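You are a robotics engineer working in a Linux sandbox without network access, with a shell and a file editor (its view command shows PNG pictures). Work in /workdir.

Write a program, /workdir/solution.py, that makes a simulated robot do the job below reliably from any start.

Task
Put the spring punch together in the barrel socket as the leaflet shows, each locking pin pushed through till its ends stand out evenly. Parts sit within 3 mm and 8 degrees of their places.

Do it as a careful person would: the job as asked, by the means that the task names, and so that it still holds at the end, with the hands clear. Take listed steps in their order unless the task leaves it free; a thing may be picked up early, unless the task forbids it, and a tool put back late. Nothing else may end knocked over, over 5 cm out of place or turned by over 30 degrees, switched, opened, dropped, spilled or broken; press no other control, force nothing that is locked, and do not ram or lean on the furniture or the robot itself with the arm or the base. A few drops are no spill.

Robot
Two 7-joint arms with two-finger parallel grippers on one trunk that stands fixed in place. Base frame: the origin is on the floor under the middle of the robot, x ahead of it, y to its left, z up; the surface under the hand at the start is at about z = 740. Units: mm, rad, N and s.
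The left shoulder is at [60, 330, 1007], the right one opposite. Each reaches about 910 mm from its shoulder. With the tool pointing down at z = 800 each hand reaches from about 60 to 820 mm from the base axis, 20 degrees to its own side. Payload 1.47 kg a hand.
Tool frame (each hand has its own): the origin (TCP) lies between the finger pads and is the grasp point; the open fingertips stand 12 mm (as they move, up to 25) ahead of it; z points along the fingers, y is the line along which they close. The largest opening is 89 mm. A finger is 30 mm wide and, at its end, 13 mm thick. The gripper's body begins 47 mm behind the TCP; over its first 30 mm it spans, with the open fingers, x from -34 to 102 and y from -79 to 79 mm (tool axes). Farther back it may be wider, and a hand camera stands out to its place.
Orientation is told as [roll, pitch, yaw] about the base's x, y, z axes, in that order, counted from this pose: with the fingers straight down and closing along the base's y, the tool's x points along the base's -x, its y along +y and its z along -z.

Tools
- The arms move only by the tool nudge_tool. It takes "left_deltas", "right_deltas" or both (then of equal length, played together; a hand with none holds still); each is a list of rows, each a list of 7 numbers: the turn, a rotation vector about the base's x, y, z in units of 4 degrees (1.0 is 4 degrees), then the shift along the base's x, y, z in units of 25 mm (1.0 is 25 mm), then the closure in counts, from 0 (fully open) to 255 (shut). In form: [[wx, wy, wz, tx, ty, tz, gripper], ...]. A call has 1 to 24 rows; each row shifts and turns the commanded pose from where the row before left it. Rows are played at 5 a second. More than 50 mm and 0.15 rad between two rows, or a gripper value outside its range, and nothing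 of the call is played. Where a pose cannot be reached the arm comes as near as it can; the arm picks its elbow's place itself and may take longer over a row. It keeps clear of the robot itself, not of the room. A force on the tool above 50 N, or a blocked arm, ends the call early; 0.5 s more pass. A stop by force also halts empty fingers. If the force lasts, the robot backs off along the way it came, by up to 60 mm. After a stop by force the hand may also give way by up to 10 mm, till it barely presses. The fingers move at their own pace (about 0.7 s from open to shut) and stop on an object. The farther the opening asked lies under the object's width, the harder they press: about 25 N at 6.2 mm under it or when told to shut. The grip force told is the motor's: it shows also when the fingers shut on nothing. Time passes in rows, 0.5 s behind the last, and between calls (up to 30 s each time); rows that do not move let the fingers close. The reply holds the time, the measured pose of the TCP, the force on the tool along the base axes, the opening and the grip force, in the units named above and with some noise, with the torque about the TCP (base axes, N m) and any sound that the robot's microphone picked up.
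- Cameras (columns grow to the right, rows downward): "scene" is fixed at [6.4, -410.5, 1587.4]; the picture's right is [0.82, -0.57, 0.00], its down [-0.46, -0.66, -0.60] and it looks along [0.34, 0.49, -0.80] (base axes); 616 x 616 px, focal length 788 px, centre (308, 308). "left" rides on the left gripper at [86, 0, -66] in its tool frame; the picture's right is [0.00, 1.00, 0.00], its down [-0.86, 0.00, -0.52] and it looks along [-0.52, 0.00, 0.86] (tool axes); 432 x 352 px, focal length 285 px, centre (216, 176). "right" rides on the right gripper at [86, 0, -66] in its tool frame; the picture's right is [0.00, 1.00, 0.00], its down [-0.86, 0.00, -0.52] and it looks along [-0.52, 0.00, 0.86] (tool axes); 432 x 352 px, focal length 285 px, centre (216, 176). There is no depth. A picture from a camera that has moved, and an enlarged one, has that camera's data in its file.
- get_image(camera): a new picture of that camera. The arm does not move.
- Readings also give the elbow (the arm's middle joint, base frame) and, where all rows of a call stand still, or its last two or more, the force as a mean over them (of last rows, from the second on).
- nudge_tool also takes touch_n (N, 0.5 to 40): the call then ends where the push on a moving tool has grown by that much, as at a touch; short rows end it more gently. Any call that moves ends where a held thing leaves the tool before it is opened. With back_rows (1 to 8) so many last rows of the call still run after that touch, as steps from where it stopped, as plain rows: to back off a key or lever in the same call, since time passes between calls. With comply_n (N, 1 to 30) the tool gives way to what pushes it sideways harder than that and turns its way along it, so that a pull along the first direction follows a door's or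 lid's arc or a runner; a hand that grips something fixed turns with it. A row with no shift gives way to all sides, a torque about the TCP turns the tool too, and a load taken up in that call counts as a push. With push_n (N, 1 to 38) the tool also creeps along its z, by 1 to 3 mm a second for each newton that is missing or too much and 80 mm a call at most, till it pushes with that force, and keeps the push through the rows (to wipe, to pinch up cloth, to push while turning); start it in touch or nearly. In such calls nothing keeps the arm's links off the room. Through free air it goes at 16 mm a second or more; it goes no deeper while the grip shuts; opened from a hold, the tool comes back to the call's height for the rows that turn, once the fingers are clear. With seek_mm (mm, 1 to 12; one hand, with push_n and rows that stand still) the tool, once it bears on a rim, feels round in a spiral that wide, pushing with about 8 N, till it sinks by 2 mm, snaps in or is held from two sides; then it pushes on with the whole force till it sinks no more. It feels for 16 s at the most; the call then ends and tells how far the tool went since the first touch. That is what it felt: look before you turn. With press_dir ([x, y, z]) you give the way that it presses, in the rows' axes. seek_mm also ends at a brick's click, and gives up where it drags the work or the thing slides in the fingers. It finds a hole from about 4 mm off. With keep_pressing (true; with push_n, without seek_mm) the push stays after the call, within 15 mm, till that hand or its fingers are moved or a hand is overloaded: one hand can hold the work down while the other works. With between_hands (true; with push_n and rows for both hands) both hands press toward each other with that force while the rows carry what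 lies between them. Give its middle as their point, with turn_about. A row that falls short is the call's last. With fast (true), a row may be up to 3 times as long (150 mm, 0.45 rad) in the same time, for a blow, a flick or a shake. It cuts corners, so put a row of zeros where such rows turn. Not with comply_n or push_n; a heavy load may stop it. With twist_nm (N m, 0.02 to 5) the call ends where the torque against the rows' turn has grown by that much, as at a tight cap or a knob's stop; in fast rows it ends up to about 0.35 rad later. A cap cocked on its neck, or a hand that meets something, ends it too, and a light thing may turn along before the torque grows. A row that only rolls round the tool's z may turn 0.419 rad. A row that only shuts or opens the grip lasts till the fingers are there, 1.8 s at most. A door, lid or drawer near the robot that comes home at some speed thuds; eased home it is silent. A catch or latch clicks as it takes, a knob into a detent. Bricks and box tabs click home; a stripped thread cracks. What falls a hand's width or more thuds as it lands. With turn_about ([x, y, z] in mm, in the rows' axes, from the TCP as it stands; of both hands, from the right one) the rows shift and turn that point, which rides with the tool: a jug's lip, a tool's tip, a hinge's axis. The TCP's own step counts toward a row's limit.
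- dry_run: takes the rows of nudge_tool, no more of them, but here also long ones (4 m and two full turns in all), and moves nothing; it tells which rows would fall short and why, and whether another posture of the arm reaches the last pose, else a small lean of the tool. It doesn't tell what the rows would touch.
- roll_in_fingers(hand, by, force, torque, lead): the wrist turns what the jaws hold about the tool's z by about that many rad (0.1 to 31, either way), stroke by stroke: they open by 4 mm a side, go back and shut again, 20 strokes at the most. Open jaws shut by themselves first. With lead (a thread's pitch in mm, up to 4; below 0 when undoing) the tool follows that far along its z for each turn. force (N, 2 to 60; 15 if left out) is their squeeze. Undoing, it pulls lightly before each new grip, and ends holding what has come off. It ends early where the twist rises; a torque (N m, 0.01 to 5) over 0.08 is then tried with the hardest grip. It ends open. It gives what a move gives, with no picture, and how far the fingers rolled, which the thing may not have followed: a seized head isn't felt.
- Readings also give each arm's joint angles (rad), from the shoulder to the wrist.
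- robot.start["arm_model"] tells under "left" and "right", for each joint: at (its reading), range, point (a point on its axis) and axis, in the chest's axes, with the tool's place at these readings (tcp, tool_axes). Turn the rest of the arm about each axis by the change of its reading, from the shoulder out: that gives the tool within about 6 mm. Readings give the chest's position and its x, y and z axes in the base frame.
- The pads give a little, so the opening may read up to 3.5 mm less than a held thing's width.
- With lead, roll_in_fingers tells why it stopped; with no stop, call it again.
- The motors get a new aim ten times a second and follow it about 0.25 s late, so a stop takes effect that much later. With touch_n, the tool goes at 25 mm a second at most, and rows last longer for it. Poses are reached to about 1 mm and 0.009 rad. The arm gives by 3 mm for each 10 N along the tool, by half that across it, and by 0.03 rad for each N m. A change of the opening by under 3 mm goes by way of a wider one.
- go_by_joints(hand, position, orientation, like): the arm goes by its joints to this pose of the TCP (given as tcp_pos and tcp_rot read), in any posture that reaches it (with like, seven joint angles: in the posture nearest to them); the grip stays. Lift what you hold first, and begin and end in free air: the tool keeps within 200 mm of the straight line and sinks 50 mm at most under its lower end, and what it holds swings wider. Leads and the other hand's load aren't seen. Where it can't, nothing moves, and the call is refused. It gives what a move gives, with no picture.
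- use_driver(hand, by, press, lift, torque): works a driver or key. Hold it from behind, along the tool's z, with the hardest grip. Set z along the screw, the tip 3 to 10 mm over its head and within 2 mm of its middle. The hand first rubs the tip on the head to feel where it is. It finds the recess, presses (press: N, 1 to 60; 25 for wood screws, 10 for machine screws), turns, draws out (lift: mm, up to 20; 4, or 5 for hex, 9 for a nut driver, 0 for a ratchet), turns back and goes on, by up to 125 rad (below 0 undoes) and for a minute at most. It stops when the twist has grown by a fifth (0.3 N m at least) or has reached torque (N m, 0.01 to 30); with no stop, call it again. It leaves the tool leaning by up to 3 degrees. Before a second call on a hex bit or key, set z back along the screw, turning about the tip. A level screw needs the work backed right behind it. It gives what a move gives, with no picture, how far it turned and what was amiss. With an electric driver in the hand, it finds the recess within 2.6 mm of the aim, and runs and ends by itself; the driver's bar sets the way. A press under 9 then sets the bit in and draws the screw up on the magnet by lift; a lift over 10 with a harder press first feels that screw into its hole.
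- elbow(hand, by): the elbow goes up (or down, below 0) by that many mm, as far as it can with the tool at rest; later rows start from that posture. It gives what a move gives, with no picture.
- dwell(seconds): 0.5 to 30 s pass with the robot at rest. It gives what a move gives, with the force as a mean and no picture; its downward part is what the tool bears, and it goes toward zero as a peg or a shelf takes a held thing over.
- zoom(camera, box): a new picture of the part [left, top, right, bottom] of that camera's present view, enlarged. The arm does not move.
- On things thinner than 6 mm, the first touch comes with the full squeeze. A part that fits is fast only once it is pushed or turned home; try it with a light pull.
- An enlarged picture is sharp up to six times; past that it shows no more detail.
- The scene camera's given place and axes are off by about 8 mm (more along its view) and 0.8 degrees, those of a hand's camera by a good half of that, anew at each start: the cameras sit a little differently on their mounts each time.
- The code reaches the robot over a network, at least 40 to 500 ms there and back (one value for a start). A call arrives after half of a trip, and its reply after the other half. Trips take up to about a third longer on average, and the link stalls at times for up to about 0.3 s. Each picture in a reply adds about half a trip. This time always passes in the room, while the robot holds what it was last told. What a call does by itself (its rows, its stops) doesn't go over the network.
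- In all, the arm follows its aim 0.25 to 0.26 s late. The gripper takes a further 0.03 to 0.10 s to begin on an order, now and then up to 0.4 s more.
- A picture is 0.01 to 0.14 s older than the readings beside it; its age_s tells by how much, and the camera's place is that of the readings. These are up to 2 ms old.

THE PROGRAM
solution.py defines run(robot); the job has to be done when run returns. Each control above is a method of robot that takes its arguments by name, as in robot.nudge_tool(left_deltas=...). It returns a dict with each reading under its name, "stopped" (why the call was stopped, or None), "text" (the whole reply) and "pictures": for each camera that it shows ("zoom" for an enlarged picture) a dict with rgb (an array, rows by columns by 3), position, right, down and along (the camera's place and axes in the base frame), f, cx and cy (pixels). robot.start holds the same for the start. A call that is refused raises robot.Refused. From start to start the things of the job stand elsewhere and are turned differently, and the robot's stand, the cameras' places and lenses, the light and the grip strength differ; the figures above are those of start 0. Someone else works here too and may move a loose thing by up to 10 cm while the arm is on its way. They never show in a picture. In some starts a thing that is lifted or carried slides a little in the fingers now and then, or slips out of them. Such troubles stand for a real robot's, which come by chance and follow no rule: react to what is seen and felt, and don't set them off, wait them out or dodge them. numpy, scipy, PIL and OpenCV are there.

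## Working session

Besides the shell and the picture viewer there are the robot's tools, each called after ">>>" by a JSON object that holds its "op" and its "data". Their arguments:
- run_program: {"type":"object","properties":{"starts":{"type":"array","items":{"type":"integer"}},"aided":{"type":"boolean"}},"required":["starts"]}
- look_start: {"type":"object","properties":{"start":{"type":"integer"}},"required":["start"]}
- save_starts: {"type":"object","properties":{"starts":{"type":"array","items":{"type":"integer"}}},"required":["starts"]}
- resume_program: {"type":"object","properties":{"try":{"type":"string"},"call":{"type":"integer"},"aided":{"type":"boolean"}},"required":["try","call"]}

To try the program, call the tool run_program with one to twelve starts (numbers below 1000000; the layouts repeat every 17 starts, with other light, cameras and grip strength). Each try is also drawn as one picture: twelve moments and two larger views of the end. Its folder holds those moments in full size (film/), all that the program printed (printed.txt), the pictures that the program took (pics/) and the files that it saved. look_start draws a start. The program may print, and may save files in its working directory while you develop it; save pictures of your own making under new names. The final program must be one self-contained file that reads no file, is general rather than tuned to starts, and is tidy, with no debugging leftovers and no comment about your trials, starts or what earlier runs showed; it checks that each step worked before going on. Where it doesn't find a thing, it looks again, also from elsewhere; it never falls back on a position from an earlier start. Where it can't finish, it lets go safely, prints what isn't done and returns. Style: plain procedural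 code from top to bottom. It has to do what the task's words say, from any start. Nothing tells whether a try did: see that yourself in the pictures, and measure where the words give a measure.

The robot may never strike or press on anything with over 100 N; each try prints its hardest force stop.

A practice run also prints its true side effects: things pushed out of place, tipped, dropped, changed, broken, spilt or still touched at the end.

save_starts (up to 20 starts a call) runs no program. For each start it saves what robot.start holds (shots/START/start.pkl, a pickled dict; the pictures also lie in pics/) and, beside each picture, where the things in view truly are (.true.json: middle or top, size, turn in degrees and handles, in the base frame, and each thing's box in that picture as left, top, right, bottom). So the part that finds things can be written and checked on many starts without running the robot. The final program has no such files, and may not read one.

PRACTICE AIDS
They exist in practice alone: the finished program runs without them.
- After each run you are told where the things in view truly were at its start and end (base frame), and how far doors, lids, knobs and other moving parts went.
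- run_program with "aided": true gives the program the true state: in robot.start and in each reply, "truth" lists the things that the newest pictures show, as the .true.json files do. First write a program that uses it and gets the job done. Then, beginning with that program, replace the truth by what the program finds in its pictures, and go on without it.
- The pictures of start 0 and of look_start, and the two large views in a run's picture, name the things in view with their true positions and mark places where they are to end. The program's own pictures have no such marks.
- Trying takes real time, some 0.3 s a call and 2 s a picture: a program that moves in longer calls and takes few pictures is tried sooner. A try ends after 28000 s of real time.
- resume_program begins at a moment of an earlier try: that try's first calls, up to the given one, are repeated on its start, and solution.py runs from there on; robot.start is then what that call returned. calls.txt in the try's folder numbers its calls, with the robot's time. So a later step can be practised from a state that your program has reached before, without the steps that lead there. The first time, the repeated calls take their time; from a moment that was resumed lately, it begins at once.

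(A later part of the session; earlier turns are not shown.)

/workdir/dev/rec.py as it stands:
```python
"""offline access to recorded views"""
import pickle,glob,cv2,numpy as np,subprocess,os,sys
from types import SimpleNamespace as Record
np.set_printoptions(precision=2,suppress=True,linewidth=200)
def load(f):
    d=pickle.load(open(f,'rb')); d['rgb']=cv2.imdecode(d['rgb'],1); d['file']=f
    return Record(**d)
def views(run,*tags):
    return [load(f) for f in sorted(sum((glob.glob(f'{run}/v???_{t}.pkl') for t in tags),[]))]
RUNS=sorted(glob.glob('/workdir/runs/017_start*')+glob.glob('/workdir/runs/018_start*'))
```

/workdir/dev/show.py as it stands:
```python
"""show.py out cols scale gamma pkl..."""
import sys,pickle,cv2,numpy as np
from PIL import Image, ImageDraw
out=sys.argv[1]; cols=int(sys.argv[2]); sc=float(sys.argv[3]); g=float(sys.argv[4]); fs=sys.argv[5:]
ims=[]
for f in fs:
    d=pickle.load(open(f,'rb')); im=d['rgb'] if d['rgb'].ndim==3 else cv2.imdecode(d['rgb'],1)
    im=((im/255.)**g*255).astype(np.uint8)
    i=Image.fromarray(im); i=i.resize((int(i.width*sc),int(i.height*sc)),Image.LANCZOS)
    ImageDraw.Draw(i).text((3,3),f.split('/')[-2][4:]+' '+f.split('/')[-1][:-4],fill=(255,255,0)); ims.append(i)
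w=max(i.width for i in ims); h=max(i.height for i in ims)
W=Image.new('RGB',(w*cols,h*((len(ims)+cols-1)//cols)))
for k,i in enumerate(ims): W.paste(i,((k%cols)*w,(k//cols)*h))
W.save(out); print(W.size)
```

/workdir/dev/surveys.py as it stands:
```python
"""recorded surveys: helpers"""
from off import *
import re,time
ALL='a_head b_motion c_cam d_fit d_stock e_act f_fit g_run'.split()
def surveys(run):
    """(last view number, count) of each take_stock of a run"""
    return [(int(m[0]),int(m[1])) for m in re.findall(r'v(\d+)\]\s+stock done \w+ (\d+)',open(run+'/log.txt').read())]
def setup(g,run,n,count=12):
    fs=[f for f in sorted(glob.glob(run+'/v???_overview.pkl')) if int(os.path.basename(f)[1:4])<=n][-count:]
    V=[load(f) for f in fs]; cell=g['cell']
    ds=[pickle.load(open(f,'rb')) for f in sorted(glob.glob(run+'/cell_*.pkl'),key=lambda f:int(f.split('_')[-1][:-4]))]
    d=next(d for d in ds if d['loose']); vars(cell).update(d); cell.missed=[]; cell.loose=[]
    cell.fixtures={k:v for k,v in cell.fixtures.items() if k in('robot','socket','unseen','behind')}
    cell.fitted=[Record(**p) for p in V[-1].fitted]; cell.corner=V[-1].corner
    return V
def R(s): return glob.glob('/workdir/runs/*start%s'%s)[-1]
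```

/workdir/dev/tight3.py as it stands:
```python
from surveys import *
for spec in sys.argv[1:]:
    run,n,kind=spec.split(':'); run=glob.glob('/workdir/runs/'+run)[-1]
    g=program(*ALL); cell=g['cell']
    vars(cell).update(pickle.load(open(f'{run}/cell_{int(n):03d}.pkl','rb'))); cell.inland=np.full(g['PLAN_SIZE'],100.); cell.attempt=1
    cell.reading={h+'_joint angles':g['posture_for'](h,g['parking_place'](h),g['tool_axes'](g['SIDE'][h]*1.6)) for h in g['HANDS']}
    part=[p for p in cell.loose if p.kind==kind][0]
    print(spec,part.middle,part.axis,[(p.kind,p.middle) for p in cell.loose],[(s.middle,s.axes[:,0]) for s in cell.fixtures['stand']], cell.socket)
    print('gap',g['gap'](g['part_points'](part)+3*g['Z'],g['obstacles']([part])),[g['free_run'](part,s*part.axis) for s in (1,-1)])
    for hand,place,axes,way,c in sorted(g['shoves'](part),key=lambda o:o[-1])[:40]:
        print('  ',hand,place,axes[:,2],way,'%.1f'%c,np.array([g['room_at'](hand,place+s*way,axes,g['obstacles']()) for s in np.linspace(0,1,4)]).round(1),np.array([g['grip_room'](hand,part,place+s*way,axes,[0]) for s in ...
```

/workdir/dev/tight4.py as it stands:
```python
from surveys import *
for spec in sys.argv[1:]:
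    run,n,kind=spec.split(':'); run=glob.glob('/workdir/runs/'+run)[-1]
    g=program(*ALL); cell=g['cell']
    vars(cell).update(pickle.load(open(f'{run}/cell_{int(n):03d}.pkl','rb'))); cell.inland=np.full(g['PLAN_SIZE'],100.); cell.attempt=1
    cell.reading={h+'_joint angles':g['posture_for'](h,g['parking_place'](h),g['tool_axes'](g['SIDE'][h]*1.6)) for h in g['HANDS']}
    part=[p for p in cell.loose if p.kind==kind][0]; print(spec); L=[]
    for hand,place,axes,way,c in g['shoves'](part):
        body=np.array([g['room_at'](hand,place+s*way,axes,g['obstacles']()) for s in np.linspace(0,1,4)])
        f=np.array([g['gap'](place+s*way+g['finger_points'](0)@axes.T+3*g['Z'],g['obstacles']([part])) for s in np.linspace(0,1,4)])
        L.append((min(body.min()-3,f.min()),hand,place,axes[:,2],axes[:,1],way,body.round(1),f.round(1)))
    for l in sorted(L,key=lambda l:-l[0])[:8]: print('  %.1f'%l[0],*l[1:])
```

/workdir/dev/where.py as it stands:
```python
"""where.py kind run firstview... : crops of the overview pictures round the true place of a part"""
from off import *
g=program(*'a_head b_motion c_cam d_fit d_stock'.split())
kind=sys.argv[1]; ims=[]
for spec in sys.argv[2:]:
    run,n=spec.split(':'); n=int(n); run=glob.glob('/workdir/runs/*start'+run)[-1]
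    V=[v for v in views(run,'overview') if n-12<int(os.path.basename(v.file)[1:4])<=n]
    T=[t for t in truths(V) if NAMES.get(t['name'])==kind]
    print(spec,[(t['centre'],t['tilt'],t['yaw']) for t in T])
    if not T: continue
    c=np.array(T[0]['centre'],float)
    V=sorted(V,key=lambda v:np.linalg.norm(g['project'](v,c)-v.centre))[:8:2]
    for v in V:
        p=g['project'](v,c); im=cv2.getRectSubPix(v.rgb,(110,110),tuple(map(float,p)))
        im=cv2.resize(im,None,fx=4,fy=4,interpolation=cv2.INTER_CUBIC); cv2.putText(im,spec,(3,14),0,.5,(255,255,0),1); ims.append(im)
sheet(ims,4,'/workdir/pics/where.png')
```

```bash
cd /workdir && ./py dev/show.py pics/t.png 3 1.0 1.0 runs/036_start270/v143_examine.pkl runs/036_start270/v144_examine.pkl runs/036_start270/v145_examine.pkl runs/036_start270/v209_examine.pkl runs/036_start270/v210_examine.pkl runs/036_start270/v211_examine.pkl; ./py dev/where.py "outer spring" 270:97 270:123 270:160; grep -n "examine FAILED" runs/036_start270/log.txt | cut -c1-200
```

```text
(1296, 704)
270:97 [([471.0, -113.0, 759.0], 0, 146.0)]
270:123 [([521.0, -85.0, 759.0], 0, 130.0)]
270:160 [([521.0, -85.0, 759.0], 0, 130.0)]
75:[381 t643 v84]    examine FAILED return spring at [326.8  70.4 760.6] err [ 28.8 -36.6  15.6] tilt 90/90 yaw err 154.0 [0.0] 0.66
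125:[764 t1221 v145]    examine FAILED outer spring at [521.9 -84.8 759. ] err [0.9 0.2 0. ] tilt 0/0 [0.12] 0.0
137:[870 t1406 v175]    examine FAILED outer spring at [456.9   0.6 752. ] err [-64.1  85.6  -7. ] tilt 90/0 yaw err 34.7 [0.02] 0.0
145:[934 t1516 v193]    examine FAILED outer spring at [ 354.3 -240.   761.8] err [-166.7 -155.     2.8] tilt 17/0 [0.0] 0.0
153:[1000 t1637 v211]    examine FAILED outer spring at [520.9 -88.3 758.5] err [-0.1 -3.3 -0.5] tilt 85/0 yaw err 61.1 [0.05] 0.0
161:[1064 t1747 v229]    examine FAILED outer spring at [ 292.9 -238.9  767. ] err [-228.1 -153.9    8. ] tilt 0/0 [0.0] 0.0
173:[1170 t1933 v259]    examine FAILED outer spring at [ 345.4 -255.6  783. ] err [-175.6 -170.6   24. ] tilt 0/0 [0.0] 0.0
181:[1236 t2048 v277]    examine FAILED outer spring at [ 314.2 -148.2  773. ] err [-206.8  -63.2   14. ] tilt 0/0 [0.0] 0.0
189:[1300 t2158 v295]    examine FAILED outer spring at [ 354.7 -279.5  767. ] err [-166.3 -194.5    8. ] tilt 0/0 [0.0] 0.0
197:[1364 t2263 v313]    examine FAILED outer spring at [320.7 -73.4 767. ] err [-200.3   11.6    8. ] tilt 0/0 [0.0] 0.0
205:[1428 t2370 v331]    examine FAILED outer spring at [ 294.7 -280.8  758.5] err [-226.3 -195.8   -0.5] tilt 3/0 [0.0] 0.0
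```

View /workdir/pics/t.png

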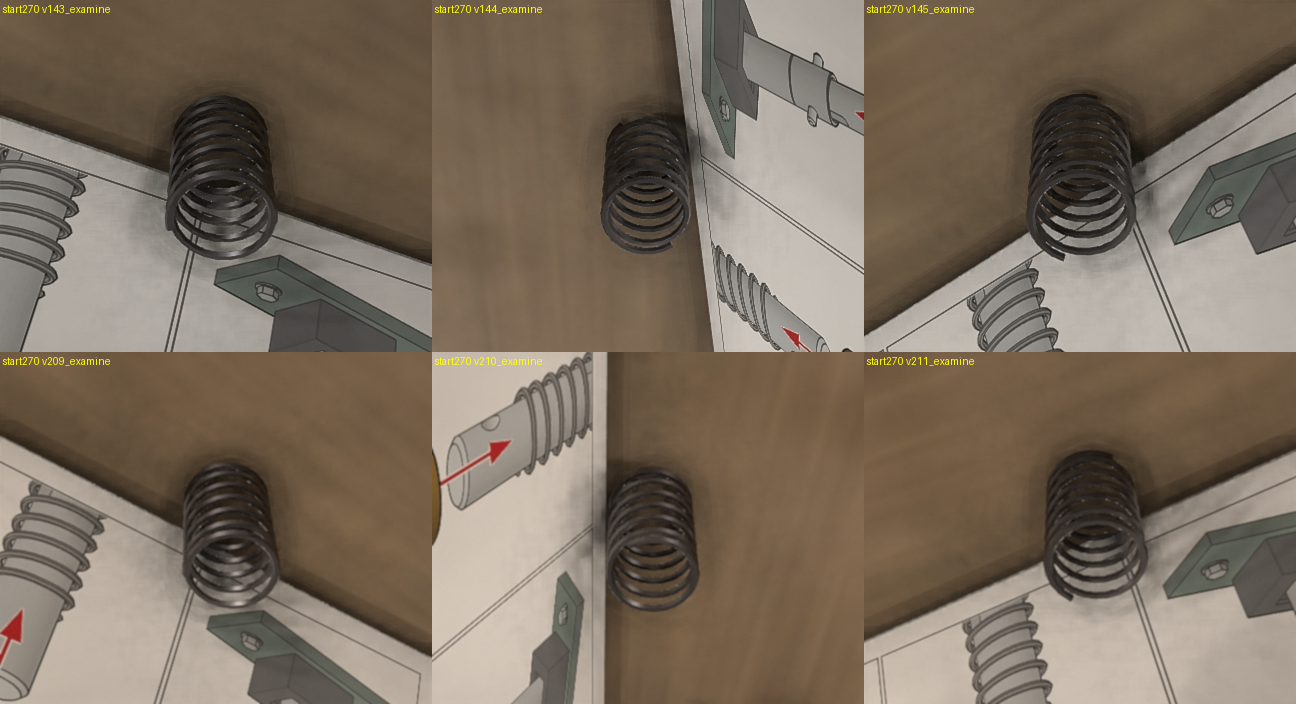

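View /workdir/pics/where.png

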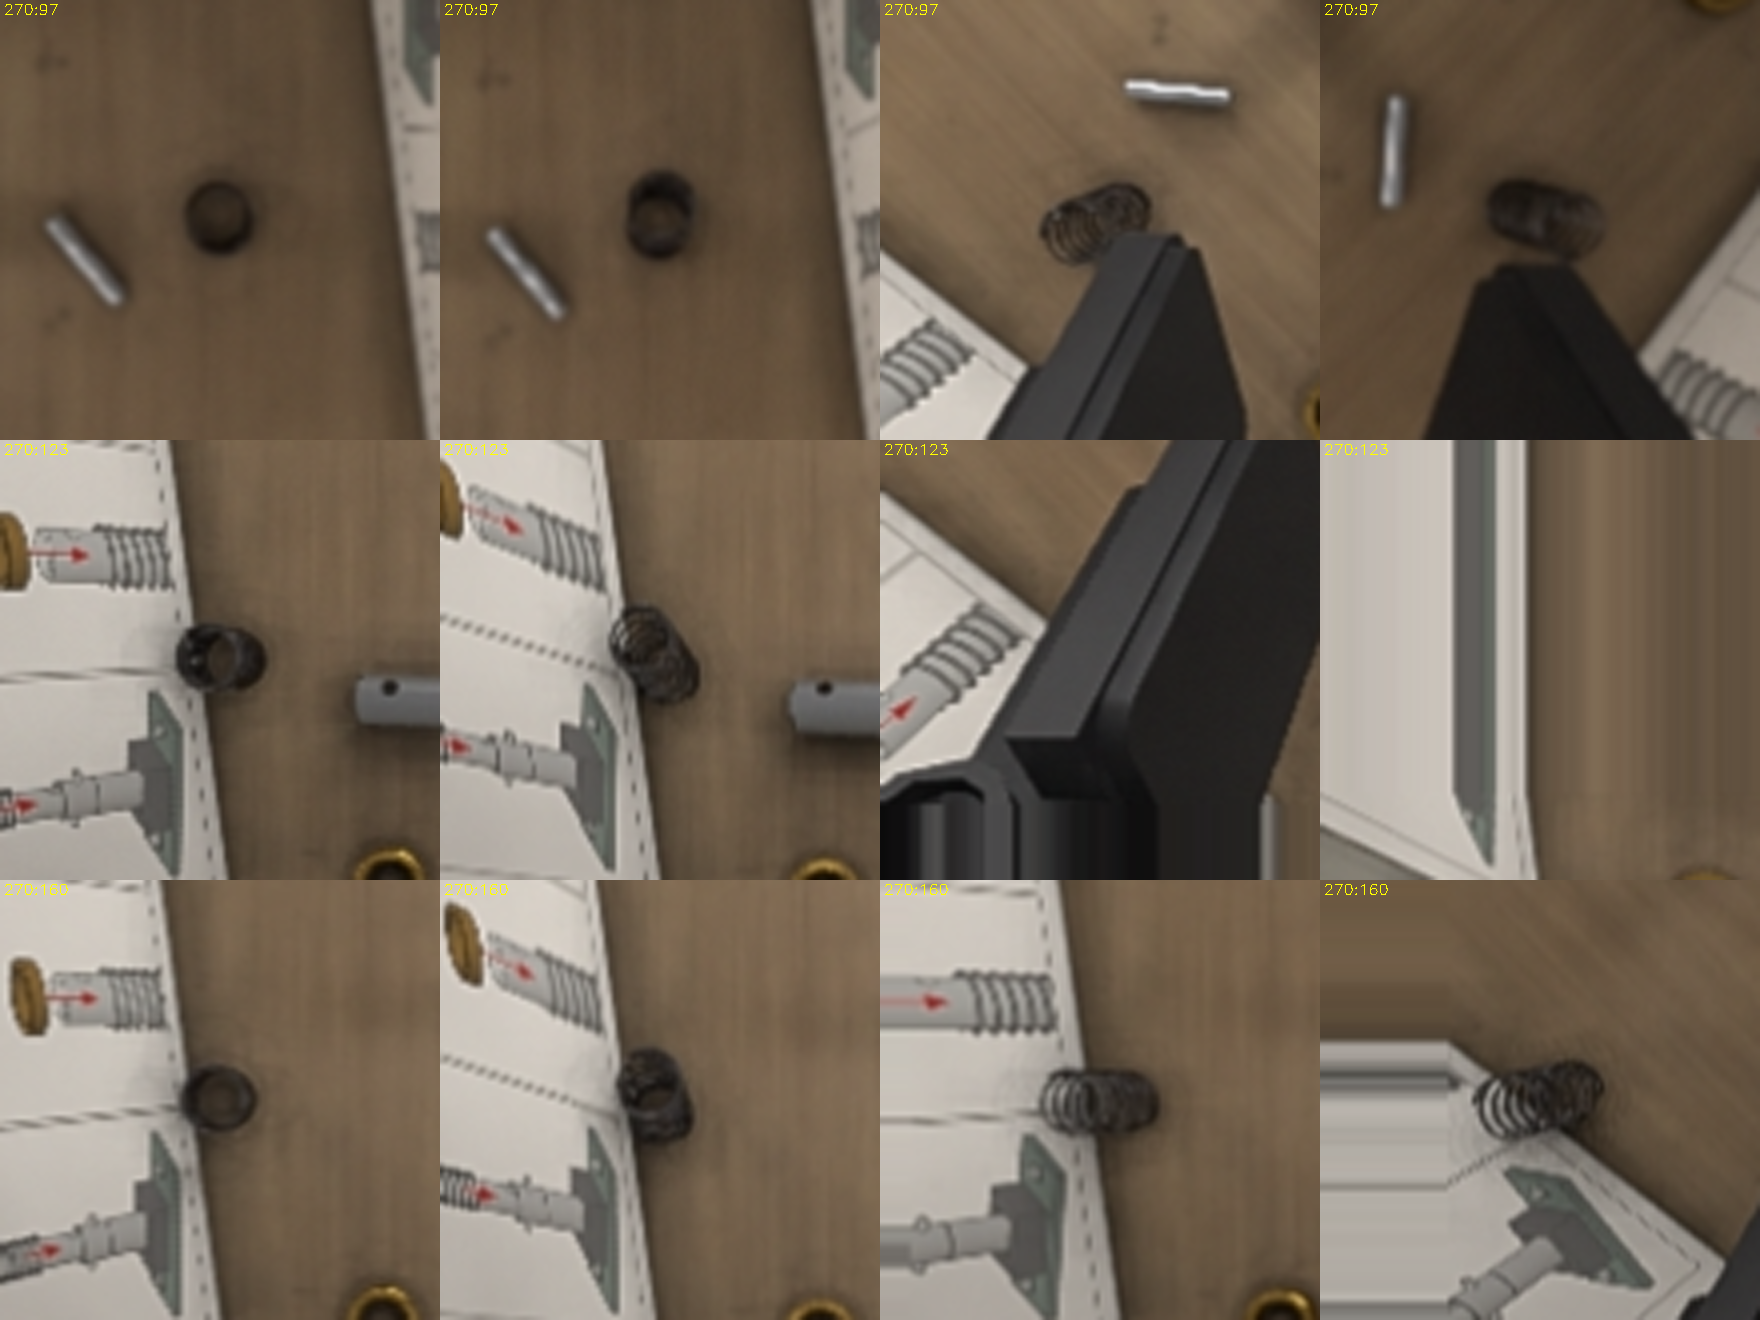

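```bash
cd /workdir && ./py dev/show.py pics/t.png 3 1.0 1.0 runs/036_start282/v19[789]_examine.pkl runs/036_start282/v21[456]_examine.pkl; ./py dev/tight3.py 036_start282:1046:pin | cut -c1-260 | head -20;  ./py dev/tight4.py 036_start282:1046:pin | cut -c1-260
```

```text
(1296, 704)
036_start282:1046:pin [332.6   -6.19 743.  ] [-0.48  0.88  0.  ] [('pin', array([332.6 ,  -6.19, 743.  ]))] [(array([373.89,  74.51, 748.  ]), array([-0.03, -1.  ,  0.  ])), (array([372.34,  14.53, 765.  ]), array([-0.03, -1.  ,  0.  ]))] [ 316.84 -110.18  740
gap 0.9159506552456307 [(30, True), (60, True)]
   left [349.   -36.54 765.76] [ 0.  0. -1.] [-19.01  35.19   0.  ] 1.8 [10.7 12.3 14.8 14.8] [-3.5 -7.6 -9.  -8.4]
   right [349.   -36.54 765.76] [ 0.  0. -1.] [-19.01  35.19   0.  ] 1.8 [10.7 12.3 14.8 14.8] [-3.5 -7.6 -9.  -8.4]
   left [349.   -36.54 765.76] [ 0.  0. -1.] [-19.01  35.19   0.  ] 2.4 [10.7 12.3 14.8 14.8] [-3.5 -7.6 -9.  -8.4]
   left [357.99 -31.69 767.58] [ 0.13  0.07 -0.99] [-19.01  35.19   0.  ] 2.4 [ 3.6  5.8 15.  16.2] [ -2.1 -13.7 -17.9 -17.9]
   left [340.01 -41.4  767.58] [-0.13 -0.07 -0.99] [-19.01  35.19   0.  ] 2.4 [12. 12. 12. 12.] [-1.8 -3.5 -3.4 -3.3]
   right [357.99 -31.69 767.58] [ 0.13  0.07 -0.99] [-19.01  35.19   0.  ] 2.4 [ 3.6  5.8 15.  16.2] [ -2.1 -13.7 -17.9 -17.9]
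   right [340.01 -41.4  767.58] [-0.13 -0.07 -0.99] [-19.01  35.19   0.  ] 2.4 [12. 12. 12. 12.] [-1.8 -3.5 -3.4 -3.3]
   left [357.99 -31.69 767.58] [ 0.13  0.07 -0.99] [-19.01  35.19   0.  ] 3.0 [ 3.6  5.8 15.  16.2] [ -2.1 -13.7 -17.9 -17.9]
   left [340.01 -41.4  767.58] [-0.13 -0.07 -0.99] [-19.01  35.19   0.  ] 3.0 [12. 12. 12. 12.] [-1.8 -3.5 -3.4 -3.3]
   right [352.38 -42.82 765.76] [ 0.  0. -1.] [-19.01  35.19   0.  ] 3.2 [ 5.5 11.7 14.8 14.8] [ -0.5  -2.3  -7.1 -11.9]
   left [352.38 -42.82 765.76] [ 0.  0. -1.] [-19.01  35.19   0.  ] 3.2 [2.2 7.2 1.5 4. ] [-0.8 -3.5 -6.8 -9.7]
   left [316.21  24.17 765.76] [ 0.  0. -1.] [ 33.26 -61.59   0.  ] 3.2 [14.8 14.8 14.8 10.9] [-3.1 -7.8 -9.3 -3.5]
   right [316.21  24.17 765.76] [ 0.  0. -1.] [ 33.26 -61.59   0.  ] 3.3 [14.8 14.8 14.8 10.9] [-3.1 -7.8 -9.3 -3.5]
   right [352.38 -42.82 765.76] [ 0.  0. -1.] [-19.01  35.19   0.  ] 3.5 [2.2 7.2 1.5 4. ] [-0.8 -3.5 -6.8 -9.7]
   left [352.38 -42.82 765.76] [ 0.  0. -1.] [-19.01  35.19   0.  ] 3.5 [-8.3 -7.2  1.8 13.2] [-11.3 -10.2  -7.1 -11.9]
   left [348.53 -35.68 766.17] [ 0.21 -0.38 -0.9 ] [-19.01  35.19   0.  ] 3.5 [-1. -1. -1. -1.] [-7.  -9.3 -9.4 -9.4]
   left [352.39 -34.71 770.3 ] [ 0.38  0.21 -0.9 ] [-19.01  35.19   0.  ] 3.6 [-8.2 -2.5  5.1 11.2] [-11.2 -12.  -18.4 -18.3]
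   right [352.38 -42.82 765.76] [ 0.  0. -1.] [-19.01  35.19   0.  ] 3.6 [2.2 7.2 1.5 4. ] [-0.8 -3.5 -6.8 -9.7]
036_start282:1046:pin
  -3.3 right [301.08  31.42 767.81] [ 0.43 -0.16 -0.89] [ 0.9  -0.03  0.43] [ 33.26 -61.59   0.  ] [25.8 25.8 22.  16.9] [19.9  8.3 -3.3 -0.5]
  -3.5 left [340.01 -41.4  767.58] [-0.13 -0.07 -0.99] [ 0.48 -0.88  0.  ] [-19.01  35.19   0.  ] [12. 12. 12. 12.] [-1.8 -3.5 -3.4 -3.3]
  -3.5 right [340.01 -41.4  767.58] [-0.13 -0.07 -0.99] [ 0.48 -0.88  0.  ] [-19.01  35.19   0.  ] [12. 12. 12. 12.] [-1.8 -3.5 -3.4 -3.3]
  -3.5 left [340.01 -41.4  767.58] [-0.13 -0.07 -0.99] [-0.48  0.88  0.  ] [-19.01  35.19   0.  ] [12. 12. 12. 12.] [-1.8 -3.5 -3.4 -3.3]
  -3.5 right [340.01 -41.4  767.58] [-0.13 -0.07 -0.99] [-0.48  0.88  0.  ] [-19.01  35.19   0.  ] [12. 12. 12. 12.] [-1.8 -3.5 -3.4 -3.3]
  -3.5 left [307.22  19.31 767.58] [-0.13 -0.07 -0.99] [-0.48  0.88  0.  ] [ 33.26 -61.59   0.  ] [12. 12. 12. 12.] [ 3.6 -2.2 -3.5 -2.3]
  -3.5 right [307.22  19.31 767.58] [-0.13 -0.07 -0.99] [-0.48  0.88  0.  ] [ 33.26 -61.59   0.  ] [12. 12. 12. 12.] [ 3.6 -2.2 -3.5 -2.3]
  -3.5 left [307.22  19.31 767.58] [-0.13 -0.07 -0.99] [ 0.48 -0.88  0.  ] [ 33.26 -61.59   0.  ] [12. 12. 12. 12.] [ 3.6 -2.2 -3.5 -2.3]
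```

View /workdir/pics/t.png

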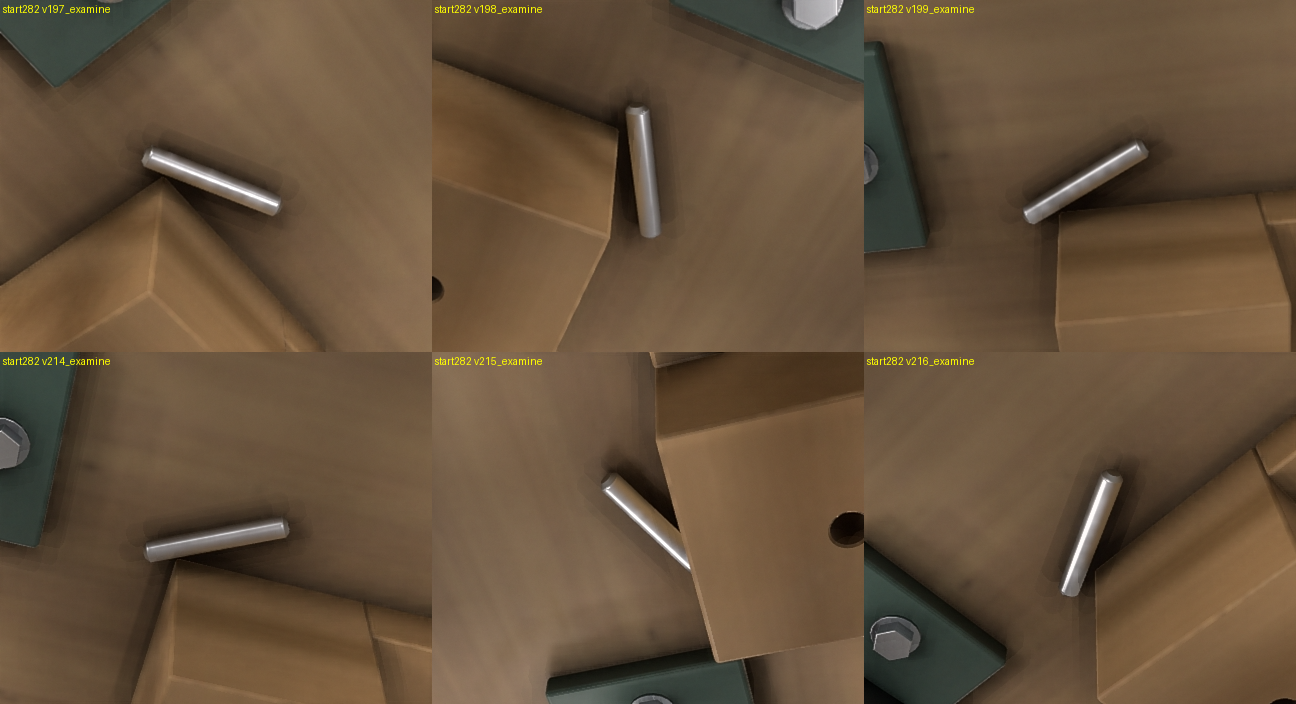

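```bash
cd /workdir && cat dev/off.py dev/coilset.py dev/coilb.py dev/exam3.py | head -150; ls runs | cut -d_ -f1 | uniq -c | tail -12; df -h /workdir | tail -1; grep -h "examine \(return\|outer\) spring" runs/036*/log.txt | grep "tilt 0/0" | awk '{print $5,$6,$NF}' | sort | uniq -c | sort -k2,2 -k4,4n | awk '{printf "%s %s %s; ", $1,$2,$4}'
```

```text
"""load the program's parts offline"""
import sys; sys.path.insert(0,'/workdir/dev')
from rec import *
def program(*parts):
    g={}
    for p in parts: exec(compile(open(f'/workdir/src/{p}.py').read(),f'/workdir/src/{p}.py','exec'),g)
    return g
from PIL import Image, ImageDraw
def overlay(g,view,outlines,scale=1,gamma=0.8,text=''):
    im=cv2.resize(((view.rgb/255.)**gamma*255).astype(np.uint8),None,fx=scale,fy=scale,interpolation=cv2.INTER_CUBIC)
    for o,col in zip(outlines,[(255,0,0),(0,255,0),(0,255,255),(255,0,255),(255,255,0)]*9):
        for e in o:
            for p in g['project'](view,e[1]):
                if np.all(np.abs(p)<3000): cv2.circle(im,(int(p[0]*scale*16-8),int(p[1]*scale*16-8)),14,col,-1,cv2.LINE_AA,4)
    cv2.putText(im,text or view.file[-38:-4],(3,12),0,0.4,(255,255,0),1)
    return im
def sheet(ims,cols,out='/tmp/a.png'):
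    h=max(i.shape[0] for i in ims); w=max(i.shape[1] for i in ims)
    W=np.zeros((h*((len(ims)+cols-1)//cols),w*cols,3),np.uint8)
    for k,i in enumerate(ims): W[k//cols*h:k//cols*h+i.shape[0],k%cols*w:k%cols*w+i.shape[1]]=i
    Image.fromarray(W).save(out)
CALS=pickle.load(open('/workdir/dev/cals.pkl','rb')) if os.path.exists('/workdir/dev/cals.pkl') else {}
def ready(g,V,cal=True):
    for v in V:
        run=os.path.dirname(v.file)
        v.place,v.axes=g['camera_pose'](v,CALS[run,v.hand][:6] if cal else np.zeros(6)); g['develop'](v)
    return V
def first_survey(run):
    return [v for v in views(run,'survey')][:8]
NAMES = {"drilled barrel": "barrel", "return spring": "return spring", "pointed plunger": "plunger","locking pin": "pin", "outer spring": "outer spring", "brass collar": "collar"}
def truths(V):
    tr={}
    for v in V:
        for t in v.truth: tr[t['name'],tuple(t['centre'])]=t
    return list(tr.values())
def versus(part,tr):
    c=[t for t in tr if NAMES.get(t['name'])==part.kind]
    if not c: return np.full(3,np.nan),None
    t=min(c,key=lambda t:np.linalg.norm(part.middle-t['centre']))
    return part.middle-t['centre'],t
"""collect the close views of lying springs (true and false candidates)"""
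from surveys import *
g=program(*ALL); out=[]
for run in sorted(glob.glob('/workdir/runs/0[23]*')):
    fs=sorted(glob.glob(run+'/v???_examine.pkl')); groups=[]
    for f in fs:
        d=pickle.load(open(f,'rb')); n=int(os.path.basename(f)[1:4])
        if 'loose' not in d: break
        if groups and groups[-1][-1][0]==n-1 and np.allclose(groups[-1][-1][2]['target'],d['target']) and len(groups[-1])<3: groups[-1].append((n,f,d))
        else: groups.append([(n,f,d)])
    for G in groups:
        d=G[0][2]; P=[Record(**p) for p in d['loose']]
        part=min(P,key=lambda p:np.linalg.norm(g['aim_at'](p)[0]-d['target']))
        if 'spring' not in part.kind or g['stands'](part): continue
        tr={}
        for n,f,dd in G:
            for t in dd['truth']: tr[t['name'],tuple(t['centre'])]=t
        e,t=versus(part,list(tr.values()))
        cells=sorted(glob.glob(run+'/cell_*.pkl'),key=lambda f:int(f.split('_')[-1][:-4]))
        c=next((c for c in cells if int(c.split('_')[-1][:-4])>=d['call']),cells[-1])
        out.append(dict(files=[f for n,f,_ in G],part=part,truth=t,cell=c,true=t is not None and np.linalg.norm(e)<25))
        print(run[-12:],G[0][0],part.kind,e.round(),t and t['tilt'])
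pickle.dump(out,open('/workdir/dev/coilset.pkl','wb'))
"""examine() on the recorded lying springs with variants of the wire shade"""
from surveys import *
S=pickle.load(open('/workdir/dev/coilset.pkl','rb'))
g=program(*ALL); cell=g['cell']; like=g['likeness']; dev=g['develop']
def grain(view,div,pre=0.0):
    l=view.tones[...,0]
    if pre: l=cv2.GaussianBlur(l,(0,0),view.focal*pre)
    k=cv2.getStructuringElement(cv2.MORPH_RECT,(int(view.focal/div)|1,)*2)
    return cv2.morphologyEx(l,cv2.MORPH_CLOSE,k)-cv2.morphologyEx(l,cv2.MORPH_OPEN,k)
def grain2(view,div):
    l=view.tones[...,0]; s=view.focal/div
    return cv2.GaussianBlur(abs(l-cv2.GaussianBlur(l,(0,0),s)),(0,0),s)
R_=g['ramp']
VAR={'A':(None,lambda t:R_(t[...,3],.05,.65)),
'B':(None,lambda t:R_(t[...,3],.05,.65)+.25*(t[...,1]-1.2*t[...,0])),
'C':(None,lambda t:R_(t[...,3],.05,.65)+.5*(t[...,1]-1.2*t[...,0])),
'D':(None,lambda t:R_(t[...,3],.05,.65)+.5*t[...,1]),
'E':(None,lambda t:R_(t[...,3],.03,.45)),
'F':(None,lambda t:R_(t[...,3],.05,.65)+t[...,1]),
}
last=None
for i,s in list(enumerate(S))[int(sys.argv[1])::2]:
    V=[load(f) for f in s['files']]; vars(cell).update(pickle.load(open(s['cell'],'rb'))); cell.missed=[]
    for v in V: dev(v); v.base=v.tones
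    o='%s %03d %s:%s %s'%('T' if s['true'] else 'F',i,s['files'][0].split('/')[-2][-3:],s['files'][0].split('/')[-1][1:4],s['part'].kind[:3])
    for nm in sys.argv[2]:
        gr,f=VAR[nm]
        for v in V: v.tones=v.base; v.tones=v.base if gr is None else np.dstack([v.base,gr(v)])
        g['likeness']=lambda t,sh: f(t) if sh=='wire' else like(t,sh)
        part=Record(**vars(s['part'])); part.examined=False; g['close_views']=lambda p:V
        inner=g['seen']; got=[]
        def spy(p,views,*a): r=inner(p,views,*a); got.append((p,r)); return r
        g['seen']=spy
        try: g['examine'](part)
        except g['Setback'] as e: pass
        g['seen']=inner; p,sc=got[-1]
        if s['true'] and s['truth']['tilt']>100: o+=' | %s %4.1f    %.2f'%(nm,np.linalg.norm(p.middle-s['truth']['centre']),sc)
        elif s['true']:
            t=s['truth']; yaw,tl=np.radians([t['yaw'],t['tilt']]); ax=g['heading'](yaw-np.pi/2)*np.sin(tl)+g['Z']*np.cos(tl)
            e=np.linalg.norm(p.middle-t['centre']); a=np.degrees(np.arccos(min(1,abs(ax@p.axis))))
            o+=' | %s%s%4.1f %2.0f %.2f'%(nm,'!' if e>3 or a>6 or sc<.12 else ' ',e,a,sc)
        else: o+=' | %s%s        %.2f'%(nm,'!' if sc>=.12 else ' ',sc)
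    print(o,flush=True)
from surveys import *
import re
for run in sorted(sum([glob.glob('/workdir/runs/'+r) for r in sys.argv[2:]],[]))[int(sys.argv[1])::2]:
    g=program(*ALL); cell=g['cell']
    fs=sorted(glob.glob(run+'/v???_examine.pkl')); groups=[]
    for f in fs:
        v=load(f); v.n=int(os.path.basename(f)[1:4])
        if groups and groups[-1][-1].n==v.n-1 and np.allclose(groups[-1][-1].target,v.target) and len(groups[-1])<3: groups[-1].append(v)
        else: groups.append([v])
    for V in groups:
        P=[Record(**p) for p in V[0].loose]; part=min(P,key=lambda p:np.linalg.norm(g['aim_at'](p)[0]-V[0].target))
        if not g['stands'](part) or part.kind!='return spring': continue
        tr=truths(V); e0,t=versus(part,tr)
        if t is None or np.linalg.norm(e0)>10: continue
        for v in V: g['develop'](v)
        cell.bench=740.; g['ground_under']=lambda p:790. if t['centre'][2]>800 else 756. if t['centre'][2]>766 else 740.; g['close_views']=lambda p:V; o=''
        for sunk in (0,):
            pass
            p=Record(**vars(part)); p.examined=False
            try: g['examine'](p)
            except g['Setback'] as e: o+='X'
            o+=' | %5.1f %5.1f %5.1f %.2f'%(*versus(p,tr)[0],g['seen'](p,V))
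        print('c',run[-3:],V[0].n,t['centre'][2],o,flush=True)
     12 025
      2 026
      1 027
      1 028
      1 029
      1 030
      1 031
      4 032
     12 033
     12 034
     12 035
     12 036
/dev/vda        252G  7.2G   75G   9% /
1 outer 0.34; 1 outer 0.39; 2 outer 0.49; 1 outer 0.5; 1 outer 0.51; 2 outer 0.54; 1 outer 0.55; 1 outer 0.56; 1 outer 0.58; 2 return 0.27; 2 return 0.44; 1 return 0.47; 1 return 0.51; 1 return 0.52; 2 return 0.54; 1 return 0.57; 1 return 0.58; 1 return 0.59; 2 return 0.6; 4 return 0.61; 1 return 0.62; 1 return 0.67; 
```

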